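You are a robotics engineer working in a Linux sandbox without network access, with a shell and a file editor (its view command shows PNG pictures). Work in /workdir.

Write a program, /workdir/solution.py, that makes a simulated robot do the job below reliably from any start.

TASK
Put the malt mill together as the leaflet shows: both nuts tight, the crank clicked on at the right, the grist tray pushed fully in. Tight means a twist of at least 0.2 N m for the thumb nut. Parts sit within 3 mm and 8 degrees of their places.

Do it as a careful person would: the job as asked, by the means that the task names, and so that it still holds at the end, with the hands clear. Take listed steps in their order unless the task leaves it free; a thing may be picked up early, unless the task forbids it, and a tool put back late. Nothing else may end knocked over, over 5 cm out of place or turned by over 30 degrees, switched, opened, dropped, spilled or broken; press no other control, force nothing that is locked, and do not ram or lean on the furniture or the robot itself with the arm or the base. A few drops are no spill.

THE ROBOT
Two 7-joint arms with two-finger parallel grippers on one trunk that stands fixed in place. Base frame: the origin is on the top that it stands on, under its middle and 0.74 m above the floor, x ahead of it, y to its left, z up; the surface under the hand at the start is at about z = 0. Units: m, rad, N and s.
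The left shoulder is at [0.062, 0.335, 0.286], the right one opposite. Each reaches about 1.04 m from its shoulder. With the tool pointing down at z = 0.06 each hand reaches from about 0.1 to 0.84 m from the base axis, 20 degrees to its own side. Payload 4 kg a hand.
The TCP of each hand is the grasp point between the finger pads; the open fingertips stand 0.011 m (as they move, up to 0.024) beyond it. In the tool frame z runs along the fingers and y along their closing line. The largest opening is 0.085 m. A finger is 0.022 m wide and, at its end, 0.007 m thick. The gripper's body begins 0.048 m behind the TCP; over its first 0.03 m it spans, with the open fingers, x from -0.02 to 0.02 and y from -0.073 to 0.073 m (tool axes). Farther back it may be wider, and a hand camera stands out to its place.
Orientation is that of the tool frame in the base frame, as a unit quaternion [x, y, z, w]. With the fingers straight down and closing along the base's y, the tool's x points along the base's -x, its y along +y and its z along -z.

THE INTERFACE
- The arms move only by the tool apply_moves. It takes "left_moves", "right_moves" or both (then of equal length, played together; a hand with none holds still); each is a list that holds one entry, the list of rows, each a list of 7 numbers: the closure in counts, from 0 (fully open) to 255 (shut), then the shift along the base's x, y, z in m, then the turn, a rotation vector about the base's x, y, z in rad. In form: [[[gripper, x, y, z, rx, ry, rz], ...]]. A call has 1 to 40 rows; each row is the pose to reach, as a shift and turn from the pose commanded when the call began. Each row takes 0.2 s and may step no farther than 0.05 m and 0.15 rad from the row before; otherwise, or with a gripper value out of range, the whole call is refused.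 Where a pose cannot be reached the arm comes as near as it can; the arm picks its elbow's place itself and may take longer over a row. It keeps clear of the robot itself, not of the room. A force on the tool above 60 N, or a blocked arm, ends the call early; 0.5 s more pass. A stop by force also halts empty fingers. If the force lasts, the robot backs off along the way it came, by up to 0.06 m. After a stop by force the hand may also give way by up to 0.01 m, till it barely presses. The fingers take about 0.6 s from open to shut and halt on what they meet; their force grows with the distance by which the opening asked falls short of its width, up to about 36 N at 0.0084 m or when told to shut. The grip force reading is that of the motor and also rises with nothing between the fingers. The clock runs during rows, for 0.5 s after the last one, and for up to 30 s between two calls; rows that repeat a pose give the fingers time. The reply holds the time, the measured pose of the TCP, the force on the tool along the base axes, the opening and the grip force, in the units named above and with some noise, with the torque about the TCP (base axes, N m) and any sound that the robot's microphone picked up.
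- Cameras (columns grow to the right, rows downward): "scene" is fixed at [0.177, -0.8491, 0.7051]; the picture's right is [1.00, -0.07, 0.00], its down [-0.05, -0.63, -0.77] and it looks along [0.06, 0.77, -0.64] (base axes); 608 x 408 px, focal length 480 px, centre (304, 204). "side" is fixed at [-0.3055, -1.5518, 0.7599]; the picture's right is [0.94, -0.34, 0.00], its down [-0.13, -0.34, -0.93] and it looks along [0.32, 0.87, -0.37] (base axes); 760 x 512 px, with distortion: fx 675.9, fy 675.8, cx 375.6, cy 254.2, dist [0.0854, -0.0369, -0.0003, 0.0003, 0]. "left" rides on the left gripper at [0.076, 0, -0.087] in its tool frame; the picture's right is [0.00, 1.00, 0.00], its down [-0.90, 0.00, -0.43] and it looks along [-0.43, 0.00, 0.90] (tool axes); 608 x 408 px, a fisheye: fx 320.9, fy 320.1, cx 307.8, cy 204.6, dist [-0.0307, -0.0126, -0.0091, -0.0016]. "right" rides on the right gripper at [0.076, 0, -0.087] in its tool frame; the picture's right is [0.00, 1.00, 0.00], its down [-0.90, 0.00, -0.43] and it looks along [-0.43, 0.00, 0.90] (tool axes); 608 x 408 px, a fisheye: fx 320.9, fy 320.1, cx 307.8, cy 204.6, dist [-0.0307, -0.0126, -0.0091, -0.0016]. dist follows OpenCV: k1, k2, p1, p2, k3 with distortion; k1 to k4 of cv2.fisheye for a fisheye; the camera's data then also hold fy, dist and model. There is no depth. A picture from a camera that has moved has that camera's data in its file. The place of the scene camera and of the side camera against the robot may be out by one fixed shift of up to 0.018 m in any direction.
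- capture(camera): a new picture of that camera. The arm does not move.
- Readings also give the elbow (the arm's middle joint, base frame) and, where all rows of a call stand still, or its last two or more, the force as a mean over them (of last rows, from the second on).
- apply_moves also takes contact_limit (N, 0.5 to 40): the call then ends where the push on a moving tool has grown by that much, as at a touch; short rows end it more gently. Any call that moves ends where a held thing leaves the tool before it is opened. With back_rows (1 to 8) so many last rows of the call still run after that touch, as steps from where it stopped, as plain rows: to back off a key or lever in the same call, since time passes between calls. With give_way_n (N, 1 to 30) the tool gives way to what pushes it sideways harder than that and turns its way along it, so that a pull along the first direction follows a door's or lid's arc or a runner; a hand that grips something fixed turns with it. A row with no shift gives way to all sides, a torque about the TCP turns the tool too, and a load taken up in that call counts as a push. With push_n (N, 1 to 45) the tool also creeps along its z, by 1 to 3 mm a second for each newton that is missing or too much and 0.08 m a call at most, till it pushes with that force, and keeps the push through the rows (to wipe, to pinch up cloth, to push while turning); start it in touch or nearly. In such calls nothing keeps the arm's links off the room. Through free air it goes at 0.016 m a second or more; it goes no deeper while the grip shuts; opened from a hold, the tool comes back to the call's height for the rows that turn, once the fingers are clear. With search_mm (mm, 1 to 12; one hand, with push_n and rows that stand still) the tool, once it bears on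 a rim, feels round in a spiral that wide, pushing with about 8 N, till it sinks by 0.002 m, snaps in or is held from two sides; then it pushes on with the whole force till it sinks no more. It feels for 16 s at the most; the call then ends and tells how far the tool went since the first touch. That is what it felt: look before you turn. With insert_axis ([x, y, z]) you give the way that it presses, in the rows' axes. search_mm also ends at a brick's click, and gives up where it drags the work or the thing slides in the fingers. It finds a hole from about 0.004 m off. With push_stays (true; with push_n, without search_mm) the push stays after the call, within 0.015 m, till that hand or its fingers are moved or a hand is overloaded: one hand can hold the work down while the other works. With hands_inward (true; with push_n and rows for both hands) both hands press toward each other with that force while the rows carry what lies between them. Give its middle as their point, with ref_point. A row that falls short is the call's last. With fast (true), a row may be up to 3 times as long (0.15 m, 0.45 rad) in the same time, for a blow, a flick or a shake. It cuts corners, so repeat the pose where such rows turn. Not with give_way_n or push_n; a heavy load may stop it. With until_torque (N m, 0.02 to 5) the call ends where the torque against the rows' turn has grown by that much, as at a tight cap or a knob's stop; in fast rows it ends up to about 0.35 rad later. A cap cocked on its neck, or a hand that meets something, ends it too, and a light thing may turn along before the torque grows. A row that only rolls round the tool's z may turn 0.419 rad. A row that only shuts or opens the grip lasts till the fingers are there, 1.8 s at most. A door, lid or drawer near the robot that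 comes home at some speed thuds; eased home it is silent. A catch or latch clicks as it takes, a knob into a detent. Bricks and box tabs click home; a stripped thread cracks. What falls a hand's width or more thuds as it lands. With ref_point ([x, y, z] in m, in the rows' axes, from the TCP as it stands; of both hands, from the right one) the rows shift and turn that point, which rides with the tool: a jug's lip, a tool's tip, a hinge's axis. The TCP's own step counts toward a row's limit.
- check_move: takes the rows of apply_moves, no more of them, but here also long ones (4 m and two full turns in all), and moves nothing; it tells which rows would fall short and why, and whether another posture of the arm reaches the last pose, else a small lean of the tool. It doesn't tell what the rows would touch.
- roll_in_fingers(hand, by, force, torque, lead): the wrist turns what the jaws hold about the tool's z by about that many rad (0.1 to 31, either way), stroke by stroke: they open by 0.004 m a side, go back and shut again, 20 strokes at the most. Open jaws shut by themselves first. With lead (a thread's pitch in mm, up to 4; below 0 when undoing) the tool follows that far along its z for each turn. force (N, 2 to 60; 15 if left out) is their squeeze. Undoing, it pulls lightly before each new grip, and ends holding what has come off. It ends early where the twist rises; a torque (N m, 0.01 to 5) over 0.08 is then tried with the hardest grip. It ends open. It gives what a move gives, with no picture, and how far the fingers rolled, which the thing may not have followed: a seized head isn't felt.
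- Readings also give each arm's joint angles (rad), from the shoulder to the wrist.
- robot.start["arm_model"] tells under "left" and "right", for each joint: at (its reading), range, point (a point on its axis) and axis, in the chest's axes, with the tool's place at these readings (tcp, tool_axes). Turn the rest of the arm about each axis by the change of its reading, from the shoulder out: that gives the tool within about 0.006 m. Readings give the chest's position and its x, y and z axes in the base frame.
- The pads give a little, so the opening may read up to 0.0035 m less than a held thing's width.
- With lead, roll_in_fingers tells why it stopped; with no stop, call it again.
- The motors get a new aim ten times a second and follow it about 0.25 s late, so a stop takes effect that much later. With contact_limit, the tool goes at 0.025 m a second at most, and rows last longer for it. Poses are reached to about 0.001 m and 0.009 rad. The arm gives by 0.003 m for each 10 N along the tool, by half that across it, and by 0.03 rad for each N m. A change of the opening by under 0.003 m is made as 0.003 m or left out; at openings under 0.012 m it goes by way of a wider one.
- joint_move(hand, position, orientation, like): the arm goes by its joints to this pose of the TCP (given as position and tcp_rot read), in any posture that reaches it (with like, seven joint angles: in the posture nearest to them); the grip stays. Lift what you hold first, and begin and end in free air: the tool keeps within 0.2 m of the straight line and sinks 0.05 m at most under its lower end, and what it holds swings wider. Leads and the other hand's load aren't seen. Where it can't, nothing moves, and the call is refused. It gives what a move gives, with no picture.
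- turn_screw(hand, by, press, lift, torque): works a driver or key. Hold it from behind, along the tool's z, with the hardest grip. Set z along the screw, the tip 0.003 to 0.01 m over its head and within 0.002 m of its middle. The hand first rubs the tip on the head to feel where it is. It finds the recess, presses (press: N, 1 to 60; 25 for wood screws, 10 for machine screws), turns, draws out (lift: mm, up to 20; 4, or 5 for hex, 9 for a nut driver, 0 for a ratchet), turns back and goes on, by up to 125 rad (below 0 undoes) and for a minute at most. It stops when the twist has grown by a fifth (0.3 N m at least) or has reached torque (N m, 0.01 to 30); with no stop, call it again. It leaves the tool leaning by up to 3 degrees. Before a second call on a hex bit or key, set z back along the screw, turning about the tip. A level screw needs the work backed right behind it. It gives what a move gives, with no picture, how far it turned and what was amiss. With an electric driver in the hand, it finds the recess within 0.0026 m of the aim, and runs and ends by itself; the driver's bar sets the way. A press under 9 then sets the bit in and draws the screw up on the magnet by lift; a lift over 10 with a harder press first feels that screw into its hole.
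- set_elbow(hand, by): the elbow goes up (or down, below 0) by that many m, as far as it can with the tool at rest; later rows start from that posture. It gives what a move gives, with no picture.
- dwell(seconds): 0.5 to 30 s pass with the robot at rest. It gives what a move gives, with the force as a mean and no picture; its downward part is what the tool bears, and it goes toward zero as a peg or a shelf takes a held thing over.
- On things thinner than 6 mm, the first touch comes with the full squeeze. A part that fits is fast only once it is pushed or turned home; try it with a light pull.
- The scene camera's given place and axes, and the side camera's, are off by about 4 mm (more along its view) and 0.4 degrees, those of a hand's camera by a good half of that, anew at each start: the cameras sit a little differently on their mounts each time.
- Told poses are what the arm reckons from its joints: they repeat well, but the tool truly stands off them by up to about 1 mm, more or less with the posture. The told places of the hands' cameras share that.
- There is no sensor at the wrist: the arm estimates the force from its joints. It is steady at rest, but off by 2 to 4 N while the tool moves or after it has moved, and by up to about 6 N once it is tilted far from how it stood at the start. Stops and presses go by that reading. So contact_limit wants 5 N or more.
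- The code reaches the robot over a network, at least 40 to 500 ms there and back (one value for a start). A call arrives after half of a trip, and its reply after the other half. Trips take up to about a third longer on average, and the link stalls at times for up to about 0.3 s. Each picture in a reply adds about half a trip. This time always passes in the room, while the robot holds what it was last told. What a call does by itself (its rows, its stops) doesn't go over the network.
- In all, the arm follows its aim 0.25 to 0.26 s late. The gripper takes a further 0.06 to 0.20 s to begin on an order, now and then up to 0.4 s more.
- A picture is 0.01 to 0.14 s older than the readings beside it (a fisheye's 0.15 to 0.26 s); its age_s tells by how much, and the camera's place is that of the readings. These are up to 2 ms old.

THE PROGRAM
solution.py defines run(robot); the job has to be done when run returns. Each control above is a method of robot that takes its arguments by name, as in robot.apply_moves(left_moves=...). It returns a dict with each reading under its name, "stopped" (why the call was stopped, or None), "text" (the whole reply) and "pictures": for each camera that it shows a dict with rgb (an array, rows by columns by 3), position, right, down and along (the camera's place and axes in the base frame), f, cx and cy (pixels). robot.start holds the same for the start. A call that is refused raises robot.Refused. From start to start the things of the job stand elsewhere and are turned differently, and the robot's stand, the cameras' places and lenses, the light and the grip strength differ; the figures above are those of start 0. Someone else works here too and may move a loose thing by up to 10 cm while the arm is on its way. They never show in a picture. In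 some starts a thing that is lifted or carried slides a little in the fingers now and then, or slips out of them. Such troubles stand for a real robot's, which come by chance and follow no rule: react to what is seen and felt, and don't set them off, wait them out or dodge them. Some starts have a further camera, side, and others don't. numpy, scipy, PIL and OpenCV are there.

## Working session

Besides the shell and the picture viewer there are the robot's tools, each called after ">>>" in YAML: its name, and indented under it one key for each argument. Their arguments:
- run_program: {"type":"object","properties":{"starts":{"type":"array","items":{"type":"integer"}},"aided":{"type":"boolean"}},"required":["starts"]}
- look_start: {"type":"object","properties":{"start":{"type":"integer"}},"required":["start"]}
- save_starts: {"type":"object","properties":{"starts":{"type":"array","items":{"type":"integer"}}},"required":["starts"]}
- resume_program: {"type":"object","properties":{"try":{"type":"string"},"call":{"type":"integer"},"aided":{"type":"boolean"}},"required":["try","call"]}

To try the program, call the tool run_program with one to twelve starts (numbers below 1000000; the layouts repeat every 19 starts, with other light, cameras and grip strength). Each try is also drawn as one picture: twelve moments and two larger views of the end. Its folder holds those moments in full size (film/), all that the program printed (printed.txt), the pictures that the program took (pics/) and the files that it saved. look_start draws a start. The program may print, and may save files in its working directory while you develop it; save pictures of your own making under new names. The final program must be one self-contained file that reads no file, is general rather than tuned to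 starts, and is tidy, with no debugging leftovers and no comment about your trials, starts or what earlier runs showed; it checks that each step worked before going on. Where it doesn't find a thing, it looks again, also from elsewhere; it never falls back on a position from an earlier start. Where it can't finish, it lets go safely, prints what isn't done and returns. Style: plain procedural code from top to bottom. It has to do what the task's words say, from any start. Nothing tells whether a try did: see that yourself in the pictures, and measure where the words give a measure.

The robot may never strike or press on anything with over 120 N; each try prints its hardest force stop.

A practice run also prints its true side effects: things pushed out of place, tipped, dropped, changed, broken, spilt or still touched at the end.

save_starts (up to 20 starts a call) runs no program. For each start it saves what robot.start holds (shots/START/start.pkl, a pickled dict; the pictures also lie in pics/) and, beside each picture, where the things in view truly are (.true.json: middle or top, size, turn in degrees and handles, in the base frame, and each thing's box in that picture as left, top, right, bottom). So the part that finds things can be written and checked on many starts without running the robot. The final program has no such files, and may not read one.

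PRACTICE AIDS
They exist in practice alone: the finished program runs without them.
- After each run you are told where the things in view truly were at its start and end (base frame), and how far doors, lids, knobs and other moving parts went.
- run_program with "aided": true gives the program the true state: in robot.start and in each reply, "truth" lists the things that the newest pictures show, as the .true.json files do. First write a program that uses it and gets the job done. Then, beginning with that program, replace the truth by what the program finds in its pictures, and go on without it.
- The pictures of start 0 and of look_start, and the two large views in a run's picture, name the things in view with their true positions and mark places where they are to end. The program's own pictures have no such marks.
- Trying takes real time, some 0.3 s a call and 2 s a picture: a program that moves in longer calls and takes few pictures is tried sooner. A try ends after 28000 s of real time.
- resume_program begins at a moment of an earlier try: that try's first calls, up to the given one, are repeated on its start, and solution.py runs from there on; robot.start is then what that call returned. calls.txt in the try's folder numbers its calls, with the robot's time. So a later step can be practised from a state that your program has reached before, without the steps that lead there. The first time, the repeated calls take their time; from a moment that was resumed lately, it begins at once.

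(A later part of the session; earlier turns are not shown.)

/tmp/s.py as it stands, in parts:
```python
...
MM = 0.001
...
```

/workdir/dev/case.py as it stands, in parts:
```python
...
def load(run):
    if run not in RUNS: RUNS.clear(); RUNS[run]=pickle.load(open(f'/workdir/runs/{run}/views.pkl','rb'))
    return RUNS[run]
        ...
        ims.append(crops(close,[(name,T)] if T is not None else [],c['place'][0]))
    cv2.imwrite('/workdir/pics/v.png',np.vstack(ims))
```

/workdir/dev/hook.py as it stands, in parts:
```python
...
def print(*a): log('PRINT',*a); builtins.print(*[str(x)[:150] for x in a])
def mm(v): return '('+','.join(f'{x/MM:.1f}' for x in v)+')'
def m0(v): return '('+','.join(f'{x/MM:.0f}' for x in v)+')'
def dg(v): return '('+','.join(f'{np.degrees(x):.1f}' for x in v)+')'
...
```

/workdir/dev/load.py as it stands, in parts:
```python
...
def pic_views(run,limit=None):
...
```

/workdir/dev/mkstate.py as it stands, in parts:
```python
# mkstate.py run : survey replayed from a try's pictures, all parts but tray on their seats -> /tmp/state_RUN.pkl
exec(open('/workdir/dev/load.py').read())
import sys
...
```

View /workdir/pics/final042.png

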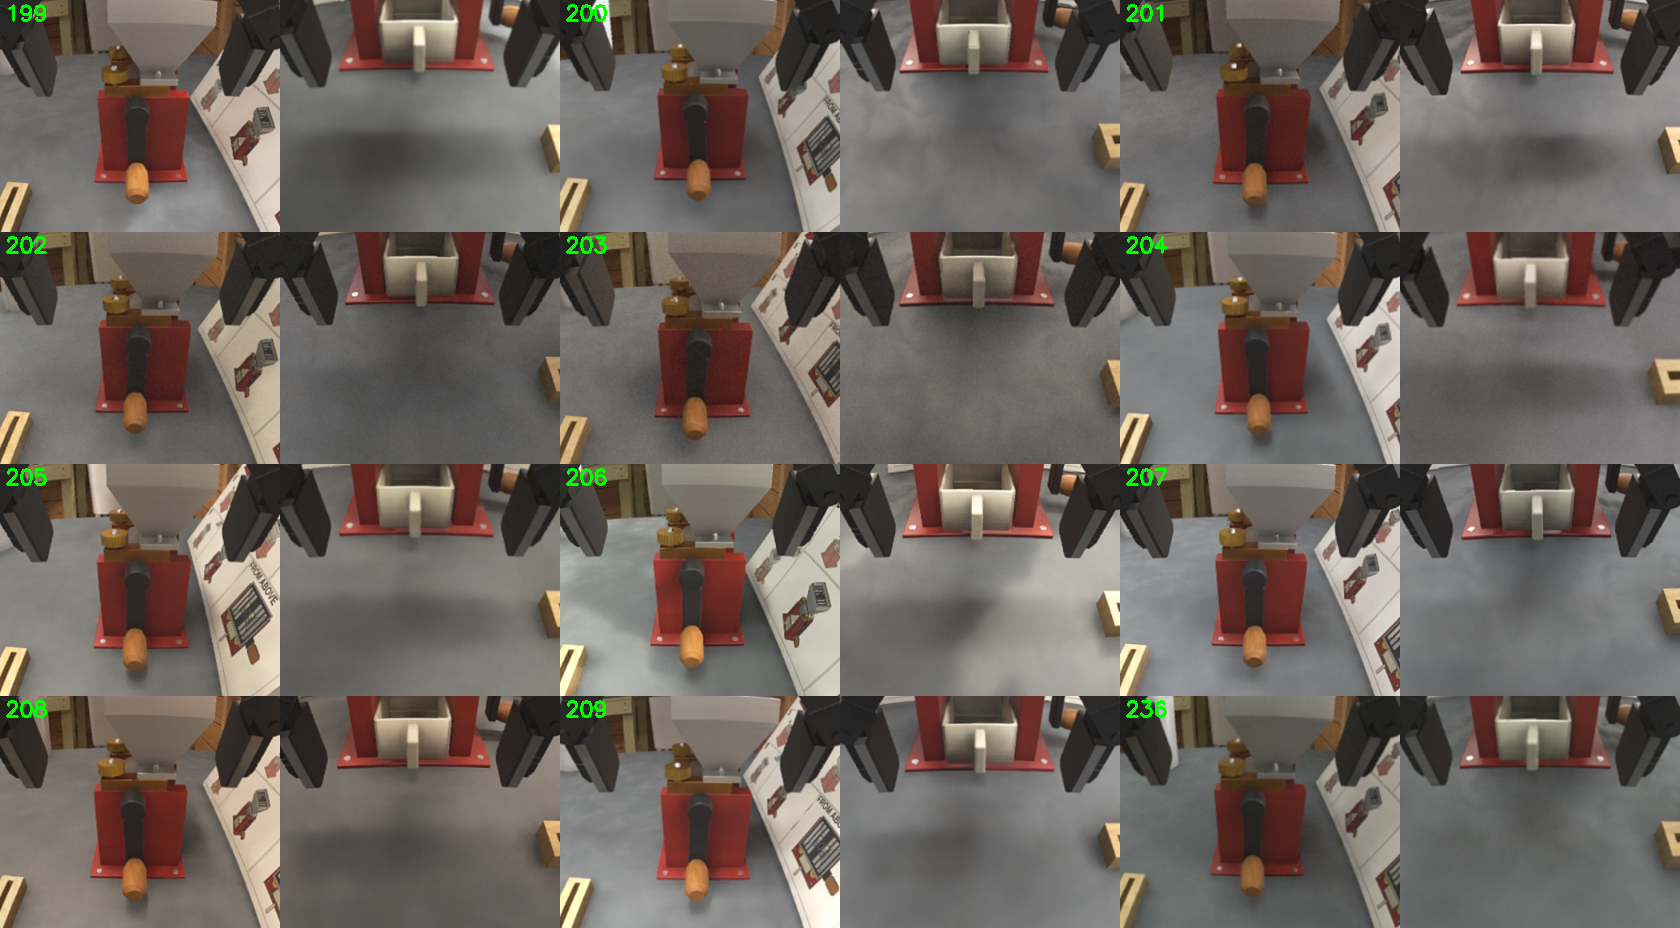

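>>> run_program:
  starts: [210,211,212,213,214,215,216,218,219,220]

```text
start 210: the program ran to its end; ended at 1148 s after 494 calls; force stops 0; side effects: none; picture: runs/043_start210/film.png
truly, at the start (base frame, m): fluted roller middle [0.446, -0.191, 0.023], turned 180.0 degrees; crush plate middle [0.265, -0.06, 0.032], turned -90.0 degrees; bearing cap middle [0.196, -0.03, 0.006], turned 91.0 degrees; bearing cap middle [0.374, 0.226, 0.006], turned -82.0 degrees; hopper middle [0.356, 0.406, 0.042], turned -50.0 degrees; finger guard middle [0.083, 0.179, 0.014], turned 36.0 degrees; grist tray middle [0.375, -0.202, 0.02], turned 5.0 degrees; thumb nut middle [0.311, 0.236, 0.007], turned 88.0 degrees; thumb nut middle [0.266, 0.05, 0.007], turned 137.0 degrees; crank middle [0.243, -0.161, 0.011], turned 9.0 degrees; leaflet middle [0.602, 0.117, 0.133], turned -96.0 degrees; drilled pipe middle [0.392, -0.394, 0.017], turned -90.0 degrees
truly, at the end (base frame, m): fluted roller middle [0.397, 0.06, 0.092], turned -180.0 degrees; crush plate middle [0.418, 0.07, 0.096], turned -90.0 degrees; bearing cap middle [0.397, 0.11, 0.104], turned 90.0 degrees; bearing cap middle [0.397, 0.03, 0.104], turned 90.0 degrees; hopper middle [0.418, 0.07, 0.152], turned 90.0 degrees; finger guard middle [0.418, 0.071, 0.188], turned -90.0 degrees; grist tray middle [0.385, 0.071, 0.024], turned -90.0 degrees; thumb nut middle [0.376, 0.11, 0.117], turned 40.0 degrees; thumb nut middle [0.376, 0.03, 0.117], turned 88.0 degrees; crank middle [0.397, -0.017, 0.062], turned 1.0 degrees; stop end middle [0.27, -0.495, 0.019], turned -90.0 degrees; stop end middle [0.27, -0.445, 0.019], turned -90.0 degrees; drilled pipe middle [0.392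, -0.494, 0.017], turned -90.0 degrees; four-way tee middle [0.432, -0.67, 0.022], turned -90.0 degrees; stop end middle [0.27, -0.395, 0.019], turned -90.0 degrees; drilled pipe middle [0.392, -0.444, 0.017], turned -90.0 degrees
roller: it slipped out of the fingers
guard: it does not go in
The mill is put together.

start 211: the program ran to its end; ended at 1018 s after 427 calls; force stops 0; side effects: none; picture: runs/043_start211/film.png
truly, at the start (base frame, m): fluted roller middle [0.446, -0.241, 0.023], turned 180.0 degrees; crush plate middle [0.265, -0.11, 0.032], turned -90.0 degrees; bearing cap middle [0.201, 0.318, 0.006], turned -90.0 degrees; bearing cap middle [0.246, -0.013, 0.006], turned 35.0 degrees; hopper middle [0.558, 0.267, 0.042], turned -107.0 degrees; finger guard middle [0.401, 0.287, 0.014], turned -4.0 degrees; grist tray middle [0.275, -0.331, 0.02], turned -65.0 degrees; thumb nut middle [0.31, 0.153, 0.007], turned 130.0 degrees; thumb nut middle [0.455, 0.136, 0.007], turned -57.0 degrees; crank middle [0.36, -0.166, 0.011], turned -15.0 degrees; leaflet middle [0.626, -0.049, 0.133], turned -93.0 degrees; drilled pipe middle [0.392, -0.444, 0.017], turned -90.0 degrees; stop end middle [0.27, -0.445, 0.019], turned -90.0 degrees; drilled pipe middle [0.392, -0.494, 0.017], turned -90.0 degrees; stop end middle [0.27, -0.495, 0.019], turned -90.0 degrees
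truly, at the end (base frame, m): fluted roller middle [0.397, 0.01, 0.092], turned 180.0 degrees; crush plate middle [0.418, 0.02, 0.096], turned -90.0 degrees; bearing cap middle [0.397, 0.06, 0.104], turned -90.0 degrees; bearing cap middle [0.397, -0.021, 0.104], turned -90.0 degrees; hopper middle [0.419, 0.02, 0.152], turned 90.0 degrees; finger guard middle [0.418, 0.02, 0.188], turned -90.0 degrees; grist tray middle [0.385, 0.019, 0.024], turned -90.0 degrees; thumb nut middle [0.376, 0.06, 0.117], turned 62.0 degrees; thumb nut middle [0.376, -0.02, 0.117], turned 113.0 degrees; crank middle [0.396, -0.067, 0.062], turned 180.0 degrees; stop end middle [0.27, -0.545, 0.019], turned -90.0 degrees; stop end middle [0.27, -0.495, 0.019], turned -90.0 degrees; drilled pipe middle [0.392, -0.544, 0.017], turned -90.0 degrees; stop end middle [0.27, -0.445, 0.019], turned -90.0 degrees; drilled pipe middle [0.392, -0.494, 0.017], turned -90.0 degrees; drilled pipe middle [0.392, -0.444, 0.017], turned -90.0 degrees
nut 1: the fingers did not close on it as they should
The mill is put together.

start 212: the program ran to its end; ended at 1507 s after 647 calls; force stops 0; side effects: none; picture: runs/043_start212/film.png
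truly, at the start (base frame, m): fluted roller middle [0.446, -0.191, 0.023], turned 180.0 degrees; crush plate middle [0.265, -0.06, 0.032], turned -90.0 degrees; bearing cap middle [0.238, 0.262, 0.006], turned 134.0 degrees; bearing cap middle [0.37, 0.183, 0.006], turned -63.0 degrees; hopper middle [0.154, 0.153, 0.042], turned 96.0 degrees; finger guard middle [0.343, 0.421, 0.014], turned -50.0 degrees; grist tray middle [0.359, -0.278, 0.02], turned 9.0 degrees; thumb nut middle [0.454, 0.288, 0.007], turned 103.0 degrees; thumb nut middle [0.395, 0.26, 0.007], turned 33.0 degrees; crank middle [0.183, -0.058, 0.011], turned -34.0 degrees; leaflet middle [0.601, 0.015, 0.133], turned -91.0 degrees; drilled pipe middle [0.392, -0.394, 0.017], turned -90.0 degrees; stop end middle [0.27, -0.395, 0.019], turned -90.0 degrees; drilled pipe middle [0.392, -0.444, 0.017], turned -90.0 degrees
truly, at the end (base frame, m): fluted roller middle [0.397, 0.06, 0.092], turned 180.0 degrees; crush plate middle [0.418, 0.07, 0.096], turned 90.0 degrees; bearing cap middle [0.397, 0.03, 0.104], turned 90.0 degrees; bearing cap middle [0.397, 0.11, 0.104], turned 90.0 degrees; hopper middle [0.418, 0.069, 0.152], turned 90.0 degrees; finger guard middle [0.418, 0.07, 0.188], turned 90.0 degrees; grist tray middle [0.385, 0.069, 0.024], turned -90.0 degrees; thumb nut middle [0.376, 0.03, 0.117], turned -86.0 degrees; thumb nut middle [0.376, 0.11, 0.117], turned -10.0 degrees; crank middle [0.396, -0.017, 0.062], turned 180.0 degrees; stop end middle [0.27, -0.495, 0.019], turned -90.0 degrees; stop end middle [0.27, -0.445, 0.019], turned -90.0 degrees; drilled pipe middle [0.392, -0.494, 0.017], turned -90.0 degrees; four-way tee middle [0.431, -0.67, 0.022], turned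 -90.0 degrees; stop end middle [0.27, -0.395, 0.019], turned -90.0 degrees; drilled pipe middle [0.392, -0.444, 0.017], turned -90.0 degrees
cap 2: it slipped out of the fingers
cap 2: it slipped out of the fingers
cap 2: it slipped out of the fingers
guard: it does not go in
The mill is put together.

start 213: the program ran to its end; ended at 804 s after 387 calls; force stops 0; side effects: none; picture: runs/043_start213/film.png
truly, at the start (base frame, m): fluted roller middle [0.446, -0.191, 0.023], turned 180.0 degrees; crush plate middle [0.265, -0.06, 0.032], turned -90.0 degrees; bearing cap middle [0.558, 0.366, 0.006], turned -8.0 degrees; bearing cap middle [0.36, -0.038, 0.006], turned 75.0 degrees; hopper middle [0.309, 0.163, 0.042], turned -170.0 degrees; finger guard middle [0.186, 0.432, 0.014], turned -76.0 degrees; grist tray middle [0.119, -0.121, 0.02], turned -175.0 degrees; thumb nut middle [0.215, 0.259, 0.007], turned -90.0 degrees; thumb nut middle [0.157, 0.159, 0.007], turned -87.0 degrees; crank middle [0.34, -0.164, 0.011], turned -22.0 degrees; leaflet middle [0.628, -0.009, 0.133], turned -88.0 degrees
truly, at the end (base frame, m): fluted roller middle [0.397, 0.06, 0.092], turned -180.0 degrees; crush plate middle [0.418, 0.069, 0.096], turned 90.0 degrees; bearing cap middle [0.397, 0.03, 0.104], turned -90.0 degrees; bearing cap middle [0.397, 0.11, 0.104], turned 90.0 degrees; hopper middle [0.418, 0.071, 0.152], turned -90.0 degrees; finger guard middle [0.418, 0.071, 0.188], turned -90.0 degrees; grist tray middle [0.385, 0.071, 0.024], turned -90.0 degrees; thumb nut middle [0.376, 0.11, 0.117], turned -138.0 degrees; thumb nut middle [0.376, 0.03, 0.117], turned -133.0 degrees; crank middle [0.397, -0.017,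 0.062], turned 179.0 degrees; stop end middle [0.27, -0.495, 0.019], turned -90.0 degrees; stop end middle [0.27, -0.445, 0.019], turned -90.0 degrees; drilled pipe middle [0.392, -0.494, 0.017], turned -90.0 degrees; four-way tee middle [0.432, -0.67, 0.022], turned -90.0 degrees; stop end middle [0.27, -0.395, 0.019], turned -90.0 degrees; drilled pipe middle [0.392, -0.444, 0.017], turned -90.0 degrees
The mill is put together.

start 214: the program ran to its end; ended at 837 s after 385 calls; force stops 0; side effects: none; picture: runs/043_start214/film.png
truly, at the start (base frame, m): fluted roller middle [0.446, -0.191, 0.023], turned 180.0 degrees; crush plate middle [0.265, -0.06, 0.032], turned -90.0 degrees; bearing cap middle [0.252, 0.063, 0.006], turned -64.0 degrees; bearing cap middle [0.309, 0.143, 0.006], turned 145.0 degrees; hopper middle [0.424, 0.394, 0.042], turned 118.0 degrees; finger guard middle [0.189, 0.316, 0.014], turned -46.0 degrees; grist tray middle [0.251, -0.206, 0.02], turned 106.0 degrees; thumb nut middle [0.303, 0.245, 0.007], turned 168.0 degrees; thumb nut middle [0.454, 0.174, 0.007], turned 70.0 degrees; crank middle [0.396, -0.046, 0.011], turned 8.0 degrees; leaflet middle [0.614, 0.127, 0.133], turned -90.0 degrees
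truly, at the end (base frame, m): fluted roller middle [0.397, 0.06, 0.092], turned 180.0 degrees; crush plate middle [0.418, 0.07, 0.096], turned 90.0 degrees; bearing cap middle [0.397, 0.03, 0.104], turned 90.0 degrees; bearing cap middle [0.397, 0.11, 0.104], turned 90.0 degrees; hopper middle [0.419, 0.07, 0.152], turned -90.0 degrees; finger guard middle [0.418, 0.069, 0.188], turned -90.0 degrees; grist tray middle [0.386, 0.071, 0.024], turned -90.0 degrees; thumb nut middle [0.376, 0.11, 0.117], turned 120.0 degrees; thumb nut middle [0.376, 0.03, 0.117], turned 22.0 degrees; crank middle [0.396, -0.017, 0.062], turned 180.0 degrees; stop end middle [0.27, -0.495, 0.019], turned -90.0 degrees; stop end middle [0.27, -0.445, 0.019], turned -90.0 degrees; drilled pipe middle [0.392, -0.494, 0.017], turned -90.0 degrees; four-way tee middle [0.431, -0.67, 0.022], turned -90.0 degrees; stop end middle [0.27, -0.395, 0.019], turned -90.0 degrees; drilled pipe middle [0.392, -0.444, 0.017], turned -90.0 degrees
The mill is put together.

start 215: the program ran to its end; ended at 985 s after 464 calls; force stops 0; side effects: none; picture: runs/043_start215/film.png
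truly, at the start (base frame, m): fluted roller middle [0.446, -0.241, 0.023], turned 180.0 degrees; crush plate middle [0.265, -0.11, 0.032], turned -90.0 degrees; bearing cap middle [0.391, -0.129, 0.006], turned -102.0 degrees; bearing cap middle [0.147, 0.088, 0.006], turned 159.0 degrees; hopper middle [0.41, 0.218, 0.042], turned -73.0 degrees; finger guard middle [0.408, 0.375, 0.014], turned -80.0 degrees; grist tray middle [0.359, -0.335, 0.02], turned -15.0 degrees; thumb nut middle [0.311, 0.152, 0.007], turned -134.0 degrees; thumb nut middle [0.302, 0.07, 0.007], turned 68.0 degrees; crank middle [0.241, -0.231, 0.011], turned 1.0 degrees; leaflet middle [0.626, -0.03, 0.133], turned -93.0 degrees; drilled pipe middle [0.392, -0.444, 0.017], turned -90.0 degrees; drilled pipe middle [0.392, -0.494, 0.017], turned -90.0 degrees; stop end middle [0.27, -0.445, 0.019], turned -90.0 degrees; drilled pipe middle [0.392, -0.544, 0.017], turned -90.0 degrees; stop end middle [0.27, -0.495, 0.019], turned -90.0 degrees
truly, at the end (base frame, m): fluted roller middle [0.397, 0.01, 0.092], turned 180.0 degrees; crush plate middle [0.418, 0.019, 0.096], turned -90.0 degrees; bearing cap middle [0.397, -0.021, 0.104], turned -90.0 degrees; bearing cap middle [0.397, 0.06, 0.104], turned -90.0 degrees; hopper middle [0.418, 0.02, 0.152], turned 90.0 degrees; finger guard middle [0.418, 0.02, 0.188], turned -90.0 degrees; grist tray middle [0.386, 0.02, 0.024], turned 90.0 degrees; thumb nut middle [0.376, -0.02, 0.117], turned 29.0 degrees; thumb nut middle [0.376, 0.06, 0.117], turned -124.0 degrees; crank middle [0.397, -0.067, 0.062], turned 179.0 degrees; stop end middle [0.27, -0.545, 0.019], turned -90.0 degrees; stop end middle [0.27, -0.495, 0.019], turned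 -90.0 degrees; drilled pipe middle [0.392, -0.544, 0.017], turned -90.0 degrees; stop end middle [0.27, -0.445, 0.019], turned -90.0 degrees; drilled pipe middle [0.392, -0.494, 0.017], turned -90.0 degrees; drilled pipe middle [0.392, -0.444, 0.017], turned -90.0 degrees
tray: it slipped out of the fingers
The mill is put together.

start 216: the program ran to its end; ended at 1971 s after 790 calls; force stops 0; side effects: none; picture: runs/043_start216/film.png
truly, at the start (base frame, m): fluted roller middle [0.396, -0.241, 0.023], turned 180.0 degrees; crush plate middle [0.215, -0.11, 0.032], turned -90.0 degrees; bearing cap middle [0.161, 0.303, 0.006], turned -96.0 degrees; bearing cap middle [0.271, 0.142, 0.006], turned -166.0 degrees; hopper middle [0.491, 0.362, 0.042], turned -39.0 degrees; finger guard middle [0.159, 0.027, 0.014], turned -111.0 degrees; grist tray middle [0.174, -0.34, 0.02], turned -175.0 degrees; thumb nut middle [0.415, 0.131, 0.007], turned 142.0 degrees; thumb nut middle [0.339, 0.145, 0.007], turned -142.0 degrees; crank middle [0.313, -0.105, 0.011], turned 36.0 degrees; leaflet middle [0.578, 0.016, 0.133], turned -89.0 degrees
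truly, at the end (base frame, m): fluted roller middle [0.347, 0.01, 0.092], turned 0.0 degrees; crush plate middle [0.368, 0.02, 0.096], turned -90.0 degrees; bearing cap middle [0.347, 0.06, 0.104], turned 90.0 degrees; bearing cap middle [0.347, -0.02, 0.104], turned -90.0 degrees; hopper middle [0.446, 0.054, 0.059], turned 92.0 degrees; grist tray middle [0.335, 0.02, 0.024], turned -90.0 degrees; thumb nut middle [0.326, 0.06, 0.117], turned -116.0 degrees; thumb nut middle [0.326, -0.02, 0.117], turned 32.0 degrees; crank middle [0.347, -0.067, 0.062], turned 179.0 degrees; stop end middle [0.22, -0.545, 0.019], turned -90.0 degrees; drilled pipe middle [0.342, -0.544, 0.017], turned -90.0 degrees; stop end middle [0.22, -0.495, 0.019], turned -90.0 degrees; drilled pipe middle [0.342, -0.494, 0.017], turned -90.0 degrees; stop end middle [0.22, -0.445, 0.019], turned -90.0 degrees; four-way tee middle [0.382, -0.72, 0.022], turned -90.0 degrees; drilled pipe middle [0.342, -0.444, 0.017], turned -90.0 degrees
cap 1: it slipped out of the fingers
cap 1: it slipped out of the fingers
crank: it slipped out of the fingers
crank: it does not click
crank: the right hand has no clear way
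The mill is put together.

start 218: the program ran to its end; ended at 1616 s after 807 calls; force stops 0; side effects: none; picture: runs/043_start218/film.png
truly, at the start (base frame, m): fluted roller middle [0.446, -0.291, 0.023], turned 180.0 degrees; crush plate middle [0.265, -0.16, 0.032], turned -90.0 degrees; bearing cap middle [0.235, -0.083, 0.006], turned 97.0 degrees; bearing cap middle [0.27, 0.027, 0.006], turned 140.0 degrees; hopper middle [0.535, 0.266, 0.042], turned 122.0 degrees; finger guard middle [0.302, 0.311, 0.014], turned -65.0 degrees; grist tray middle [0.18, -0.355, 0.02], turned 148.0 degrees; thumb nut middle [0.271, 0.14, 0.007], turned 53.0 degrees; thumb nut middle [0.364, 0.093, 0.007], turned 84.0 degrees; crank middle [0.339, -0.22, 0.011], turned -12.0 degrees; leaflet middle [0.608, -0.088, 0.133], turned -86.0 degrees; drilled pipe middle [0.392, -0.494, 0.017], turned -90.0 degrees; stop end middle [0.27, -0.495, 0.019], turned -90.0 degrees; drilled pipe middle [0.392, -0.544, 0.017], turned -90.0 degrees; stop end middle [0.27, -0.545, 0.019], turned -90.0 degrees
truly, at the end (base frame, m): fluted roller middle [0.397, -0.04, 0.092], turned -180.0 degrees; crush plate middle [0.418, -0.03, 0.096], turned -90.0 degrees; bearing cap middle [0.397, 0.01, 0.104], turned 90.0 degrees; bearing cap middle [0.397, -0.07, 0.104], turned -90.0 degrees; hopper middle [0.418, -0.031, 0.152], turned -90.0 degrees; finger guard middle [0.418, -0.03, 0.188], turned -90.0 degrees; grist tray middle [0.385, -0.029, 0.024], turned -90.0 degrees; thumb nut middle [0.376, -0.07, 0.117], turned 154.0 degrees; thumb nut middle [0.376, 0.01, 0.117], turned 36.0 degrees; crank middle [0.396, -0.117, 0.062], turned 180.0 degrees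; stop end middle [0.27, -0.595, 0.019], turned -90.0 degrees; stop end middle [0.27, -0.545, 0.019], turned -90.0 degrees; stop end middle [0.27, -0.495, 0.019], turned -90.0 degrees; drilled pipe middle [0.392, -0.594, 0.017], turned -90.0 degrees; drilled pipe middle [0.392, -0.544, 0.017], turned -90.0 degrees; drilled pipe middle [0.392, -0.494, 0.017], turned -90.0 degrees
plate: it slipped out of the fingers
plate: it slipped out of the fingers
cap 1: it slipped out of the fingers
cap 1: it slipped out of the fingers
cap 1: it slipped out of the fingers
hopper: it slipped out of the fingers
hopper: it does not sit on its seat
The mill is put together.

start 219: the program ran to its end; ended at 952 s after 442 calls; force stops 0; side effects: none; picture: runs/043_start219/film.png
truly, at the start (base frame, m): fluted roller middle [0.396, -0.341, 0.023], turned 180.0 degrees; crush plate middle [0.215, -0.21, 0.032], turned -90.0 degrees; bearing cap middle [0.234, 0.322, 0.006], turned -8.0 degrees; bearing cap middle [0.284, -0.031, 0.006], turned 163.0 degrees; hopper middle [0.362, 0.167, 0.042], turned -106.0 degrees; finger guard middle [0.187, 0.09, 0.014], turned -93.0 degrees; grist tray middle [0.525, -0.379, 0.02], turned 172.0 degrees; thumb nut middle [0.403, 0.023, 0.007], turned 149.0 degrees; thumb nut middle [0.207, -0.079, 0.007], turned -155.0 degrees; crank middle [0.286, -0.314, 0.011], turned -39.0 degrees; leaflet middle [0.563, -0.045, 0.133], turned -95.0 degrees; drilled pipe middle [0.342, -0.544, 0.017], turned -90.0 degrees
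truly, at the end (base frame, m): fluted roller middle [0.347, -0.09, 0.092], turned 180.0 degrees; crush plate middle [0.368, -0.081, 0.096], turned -90.0 degrees; bearing cap middle [0.347, -0.04, 0.104], turned 90.0 degrees; bearing cap middle [0.347, -0.12, 0.104], turned 90.0 degrees; hopper middle [0.368, -0.08, 0.152], turned -90.0 degrees; finger guard middle [0.368, -0.079, 0.188], turned -90.0 degrees; grist tray middle [0.335, -0.079, 0.024], turned -90.0 degrees; thumb nut middle [0.326, -0.12, 0.117], turned -110.0 degrees; thumb nut middle [0.326, -0.04, 0.117], turned 104.0 degrees; crank middle [0.347, -0.167, 0.062], turned 0.0 degrees; stop end middle [0.22, -0.595, 0.019], turned -90.0 degrees; stop end middle [0.22, -0.645, 0.019], turned -90.0 degrees; stop end middle [0.22, -0.545, 0.019], turned -90.0 degrees; drilled pipe middle [0.342, -0.594, 0.017], turned -90.0 degrees; drilled pipe middle [0.342, -0.644, 0.017], turned -90.0 degrees; drilled pipe middle [0.342, -0.544, 0.017], turned -90.0 degrees
tray: the fingers did not close on it as they should
The mill is put together.

start 220: the program ran to its end; ended at 867 s after 384 calls; force stops 0; side effects: none; picture: runs/043_start220/film.png
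truly, at the start (base frame, m): fluted roller middle [0.446, -0.291, 0.023], turned 180.0 degrees; crush plate middle [0.265, -0.16, 0.032], turned -90.0 degrees; bearing cap middle [0.266, -0.073, 0.006], turned 22.0 degrees; bearing cap middle [0.269, 0.329, 0.006], turned 95.0 degrees; hopper middle [0.544, 0.323, 0.042], turned -121.0 degrees; finger guard middle [0.298, 0.159, 0.014], turned -79.0 degrees; grist tray middle [0.328, -0.327, 0.02], turned 90.0 degrees; thumb nut middle [0.145, 0.135, 0.007], turned -45.0 degrees; thumb nut middle [0.144, -0.012, 0.007], turned 174.0 degrees; crank middle [0.355, -0.144, 0.011], turned 20.0 degrees; leaflet middle [0.613, -0.055, 0.133], turned -91.0 degrees; drilled pipe middle [0.392, -0.494, 0.017], turned -90.0 degrees; stop end middle [0.27, -0.495, 0.019], turned -90.0 degrees; drilled pipe middle [0.392, -0.544, 0.017], turned -90.0 degrees; stop end middle [0.27, -0.545, 0.019], turned -90.0 degrees; drilled pipe middle [0.392, -0.594, 0.017], turned -90.0 degrees
truly, at the end (base frame, m): fluted roller middle [0.397, -0.04, 0.092], turned -180.0 degrees; crush plate middle [0.418, -0.03, 0.096], turned -90.0 degrees; bearing cap middle [0.396, 0.01, 0.104], turned 90.0 degrees; bearing cap middle [0.397, -0.07, 0.104], turned -90.0 degrees; hopper middle [0.418, -0.03, 0.152], turned 90.0 degrees; finger guard middle [0.418, -0.029, 0.188], turned -90.0 degrees; grist tray middle [0.385, -0.029, 0.024], turned -90.0 degrees; thumb nut middle [0.376, 0.01, 0.117], turned 61.0 degrees; thumb nut middle [0.376, -0.07, 0.117], turned -13.0 degrees; crank middle [0.396, -0.117, 0.062], turned 180.0 degrees; stop end middle [0.27, -0.595, 0.019], turned -90.0 degrees; stop end middle [0.27, -0.545, 0.019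], turned -90.0 degrees; stop end middle [0.27, -0.495, 0.019], turned -90.0 degrees; drilled pipe middle [0.392, -0.594, 0.017], turned -90.0 degrees; drilled pipe middle [0.392, -0.544, 0.017], turned -90.0 degrees; drilled pipe middle [0.392, -0.494, 0.017], turned -90.0 degrees
The mill is put together.
```

View /workdir/runs/043_start216/film.png

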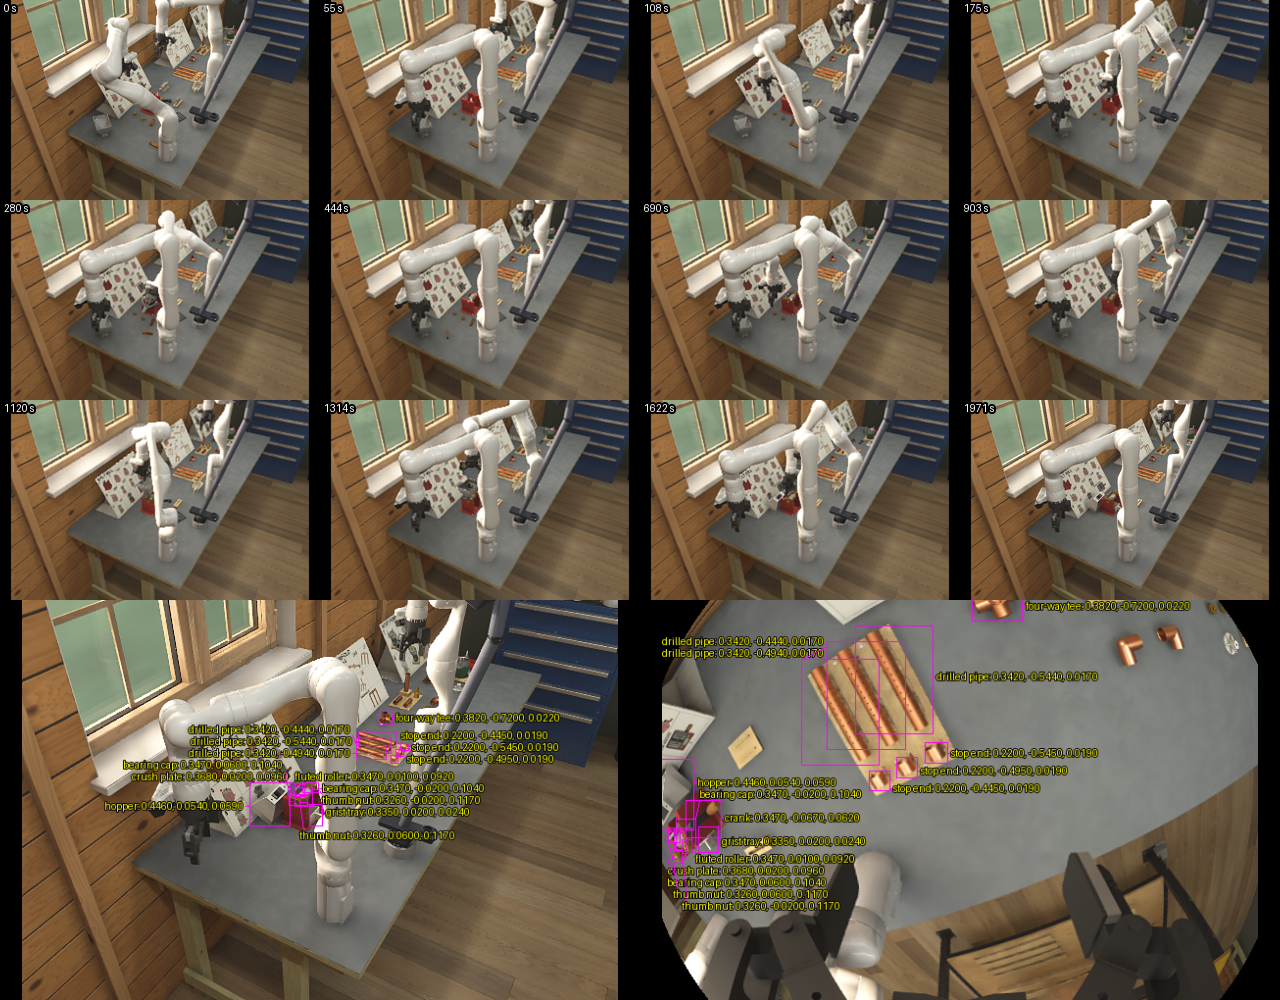

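```bash
cd /workdir; cat > dev/sheet.py <<'E'
# sheet.py run first last [cols] [scale]: tile a try's hand pictures with call numbers in that range
exec(open('/workdir/dev/load.py').read())
import sys
run,a,b=sys.argv[1],int(sys.argv[2]),int(sys.argv[3]); cols=int(sys.argv[4]) if len(sys.argv)>4 else 5; sc=float(sys.argv[5]) if len(sys.argv)>5 else 0.5
V=[v for v in pic_views(run) if a<=v['id']<=b]; tiles=[]
for v in V:
    im=cv2.resize(v['rgb'][::-1,::-1,::-1],None,fx=sc,fy=sc,interpolation=cv2.INTER_AREA).copy()
    cv2.putText(im,f"{v['id']}{v['hand'][0]} "+','.join(f'{x/MM:.0f}' for x in v['tool'][:3,3]),(3,14),0,0.5,(0,255,0),1); tiles.append(im)
tiles+=[tiles[0]*0]*(-len(tiles)%cols)
cv2.imwrite('/workdir/pics/v.png',np.vstack([np.hstack(tiles[i:i+cols]) for i in range(0,len(tiles),cols)])); print(len(V))
E
ls runs/043_start215/pics | grep png | tail -22 | tr '\n' ' '; echo; ls runs/043_start216/pics | grep png | tail -70 | tr '\n' ' '
```

```text
363_left.png 371_left.png 385_right.png 395_right.png 405_right.png 409_right.png 422_right.png 425_right.png 428_right.png 437_left.png 440_left.png 443_left.png 451_right.png 454_right.png 457_right.png 464_right.png 471_right.png 473_right.png 484_right.png 492_right.png 494_right.png 508_right.png 
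350_right.png 357_right.png 359_right.png 403_right.png 407_right.png 415_right.png 423_right.png 425_right.png 470_right.png 478_left.png 486_left.png 494_left.png 498_left.png 505_left.png 513_left.png 517_left.png 525_left.png 529_left.png 541_left.png 544_left.png 547_left.png 555_right.png 558_right.png 561_right.png 564_right.png 567_right.png 570_right.png 574_right.png 577_right.png 581_right.png 593_right.png 602_right.png 613_right.png 628_right.png 631_right.png 634_right.png 641_left.png 644_left.png 647_left.png 655_right.png 658_right.png 661_right.png 666_right.png 669_right.png 672_right.png 676_right.png 679_right.png 683_right.png 687_right.png 695_right.png 710_right.png 713_right.png 716_right.png 723_left.png 726_left.png 729_left.png 732_left.png 736_left.png 740_left.png 748_right.png 751_right.png 755_right.png 786_right.png 793_right.png 802_right.png 810_right.png 820_right.png 829_left.png 836_left.png 850_left.png 
```

```bash
cd /workdir; python dev/sheet.py 043_start216 529 850 7 0.36; cp pics/v.png pics/v216.png; python dev/sheet.py 043_start215 451 508 4 0.55; cp pics/v.png pics/v215.png; head -3 runs/043_start216/calls.txt
```

```text
53
10
1 1.2 s apply_moves
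2 2.5 s apply_moves
3 8.2 s apply_moves
```

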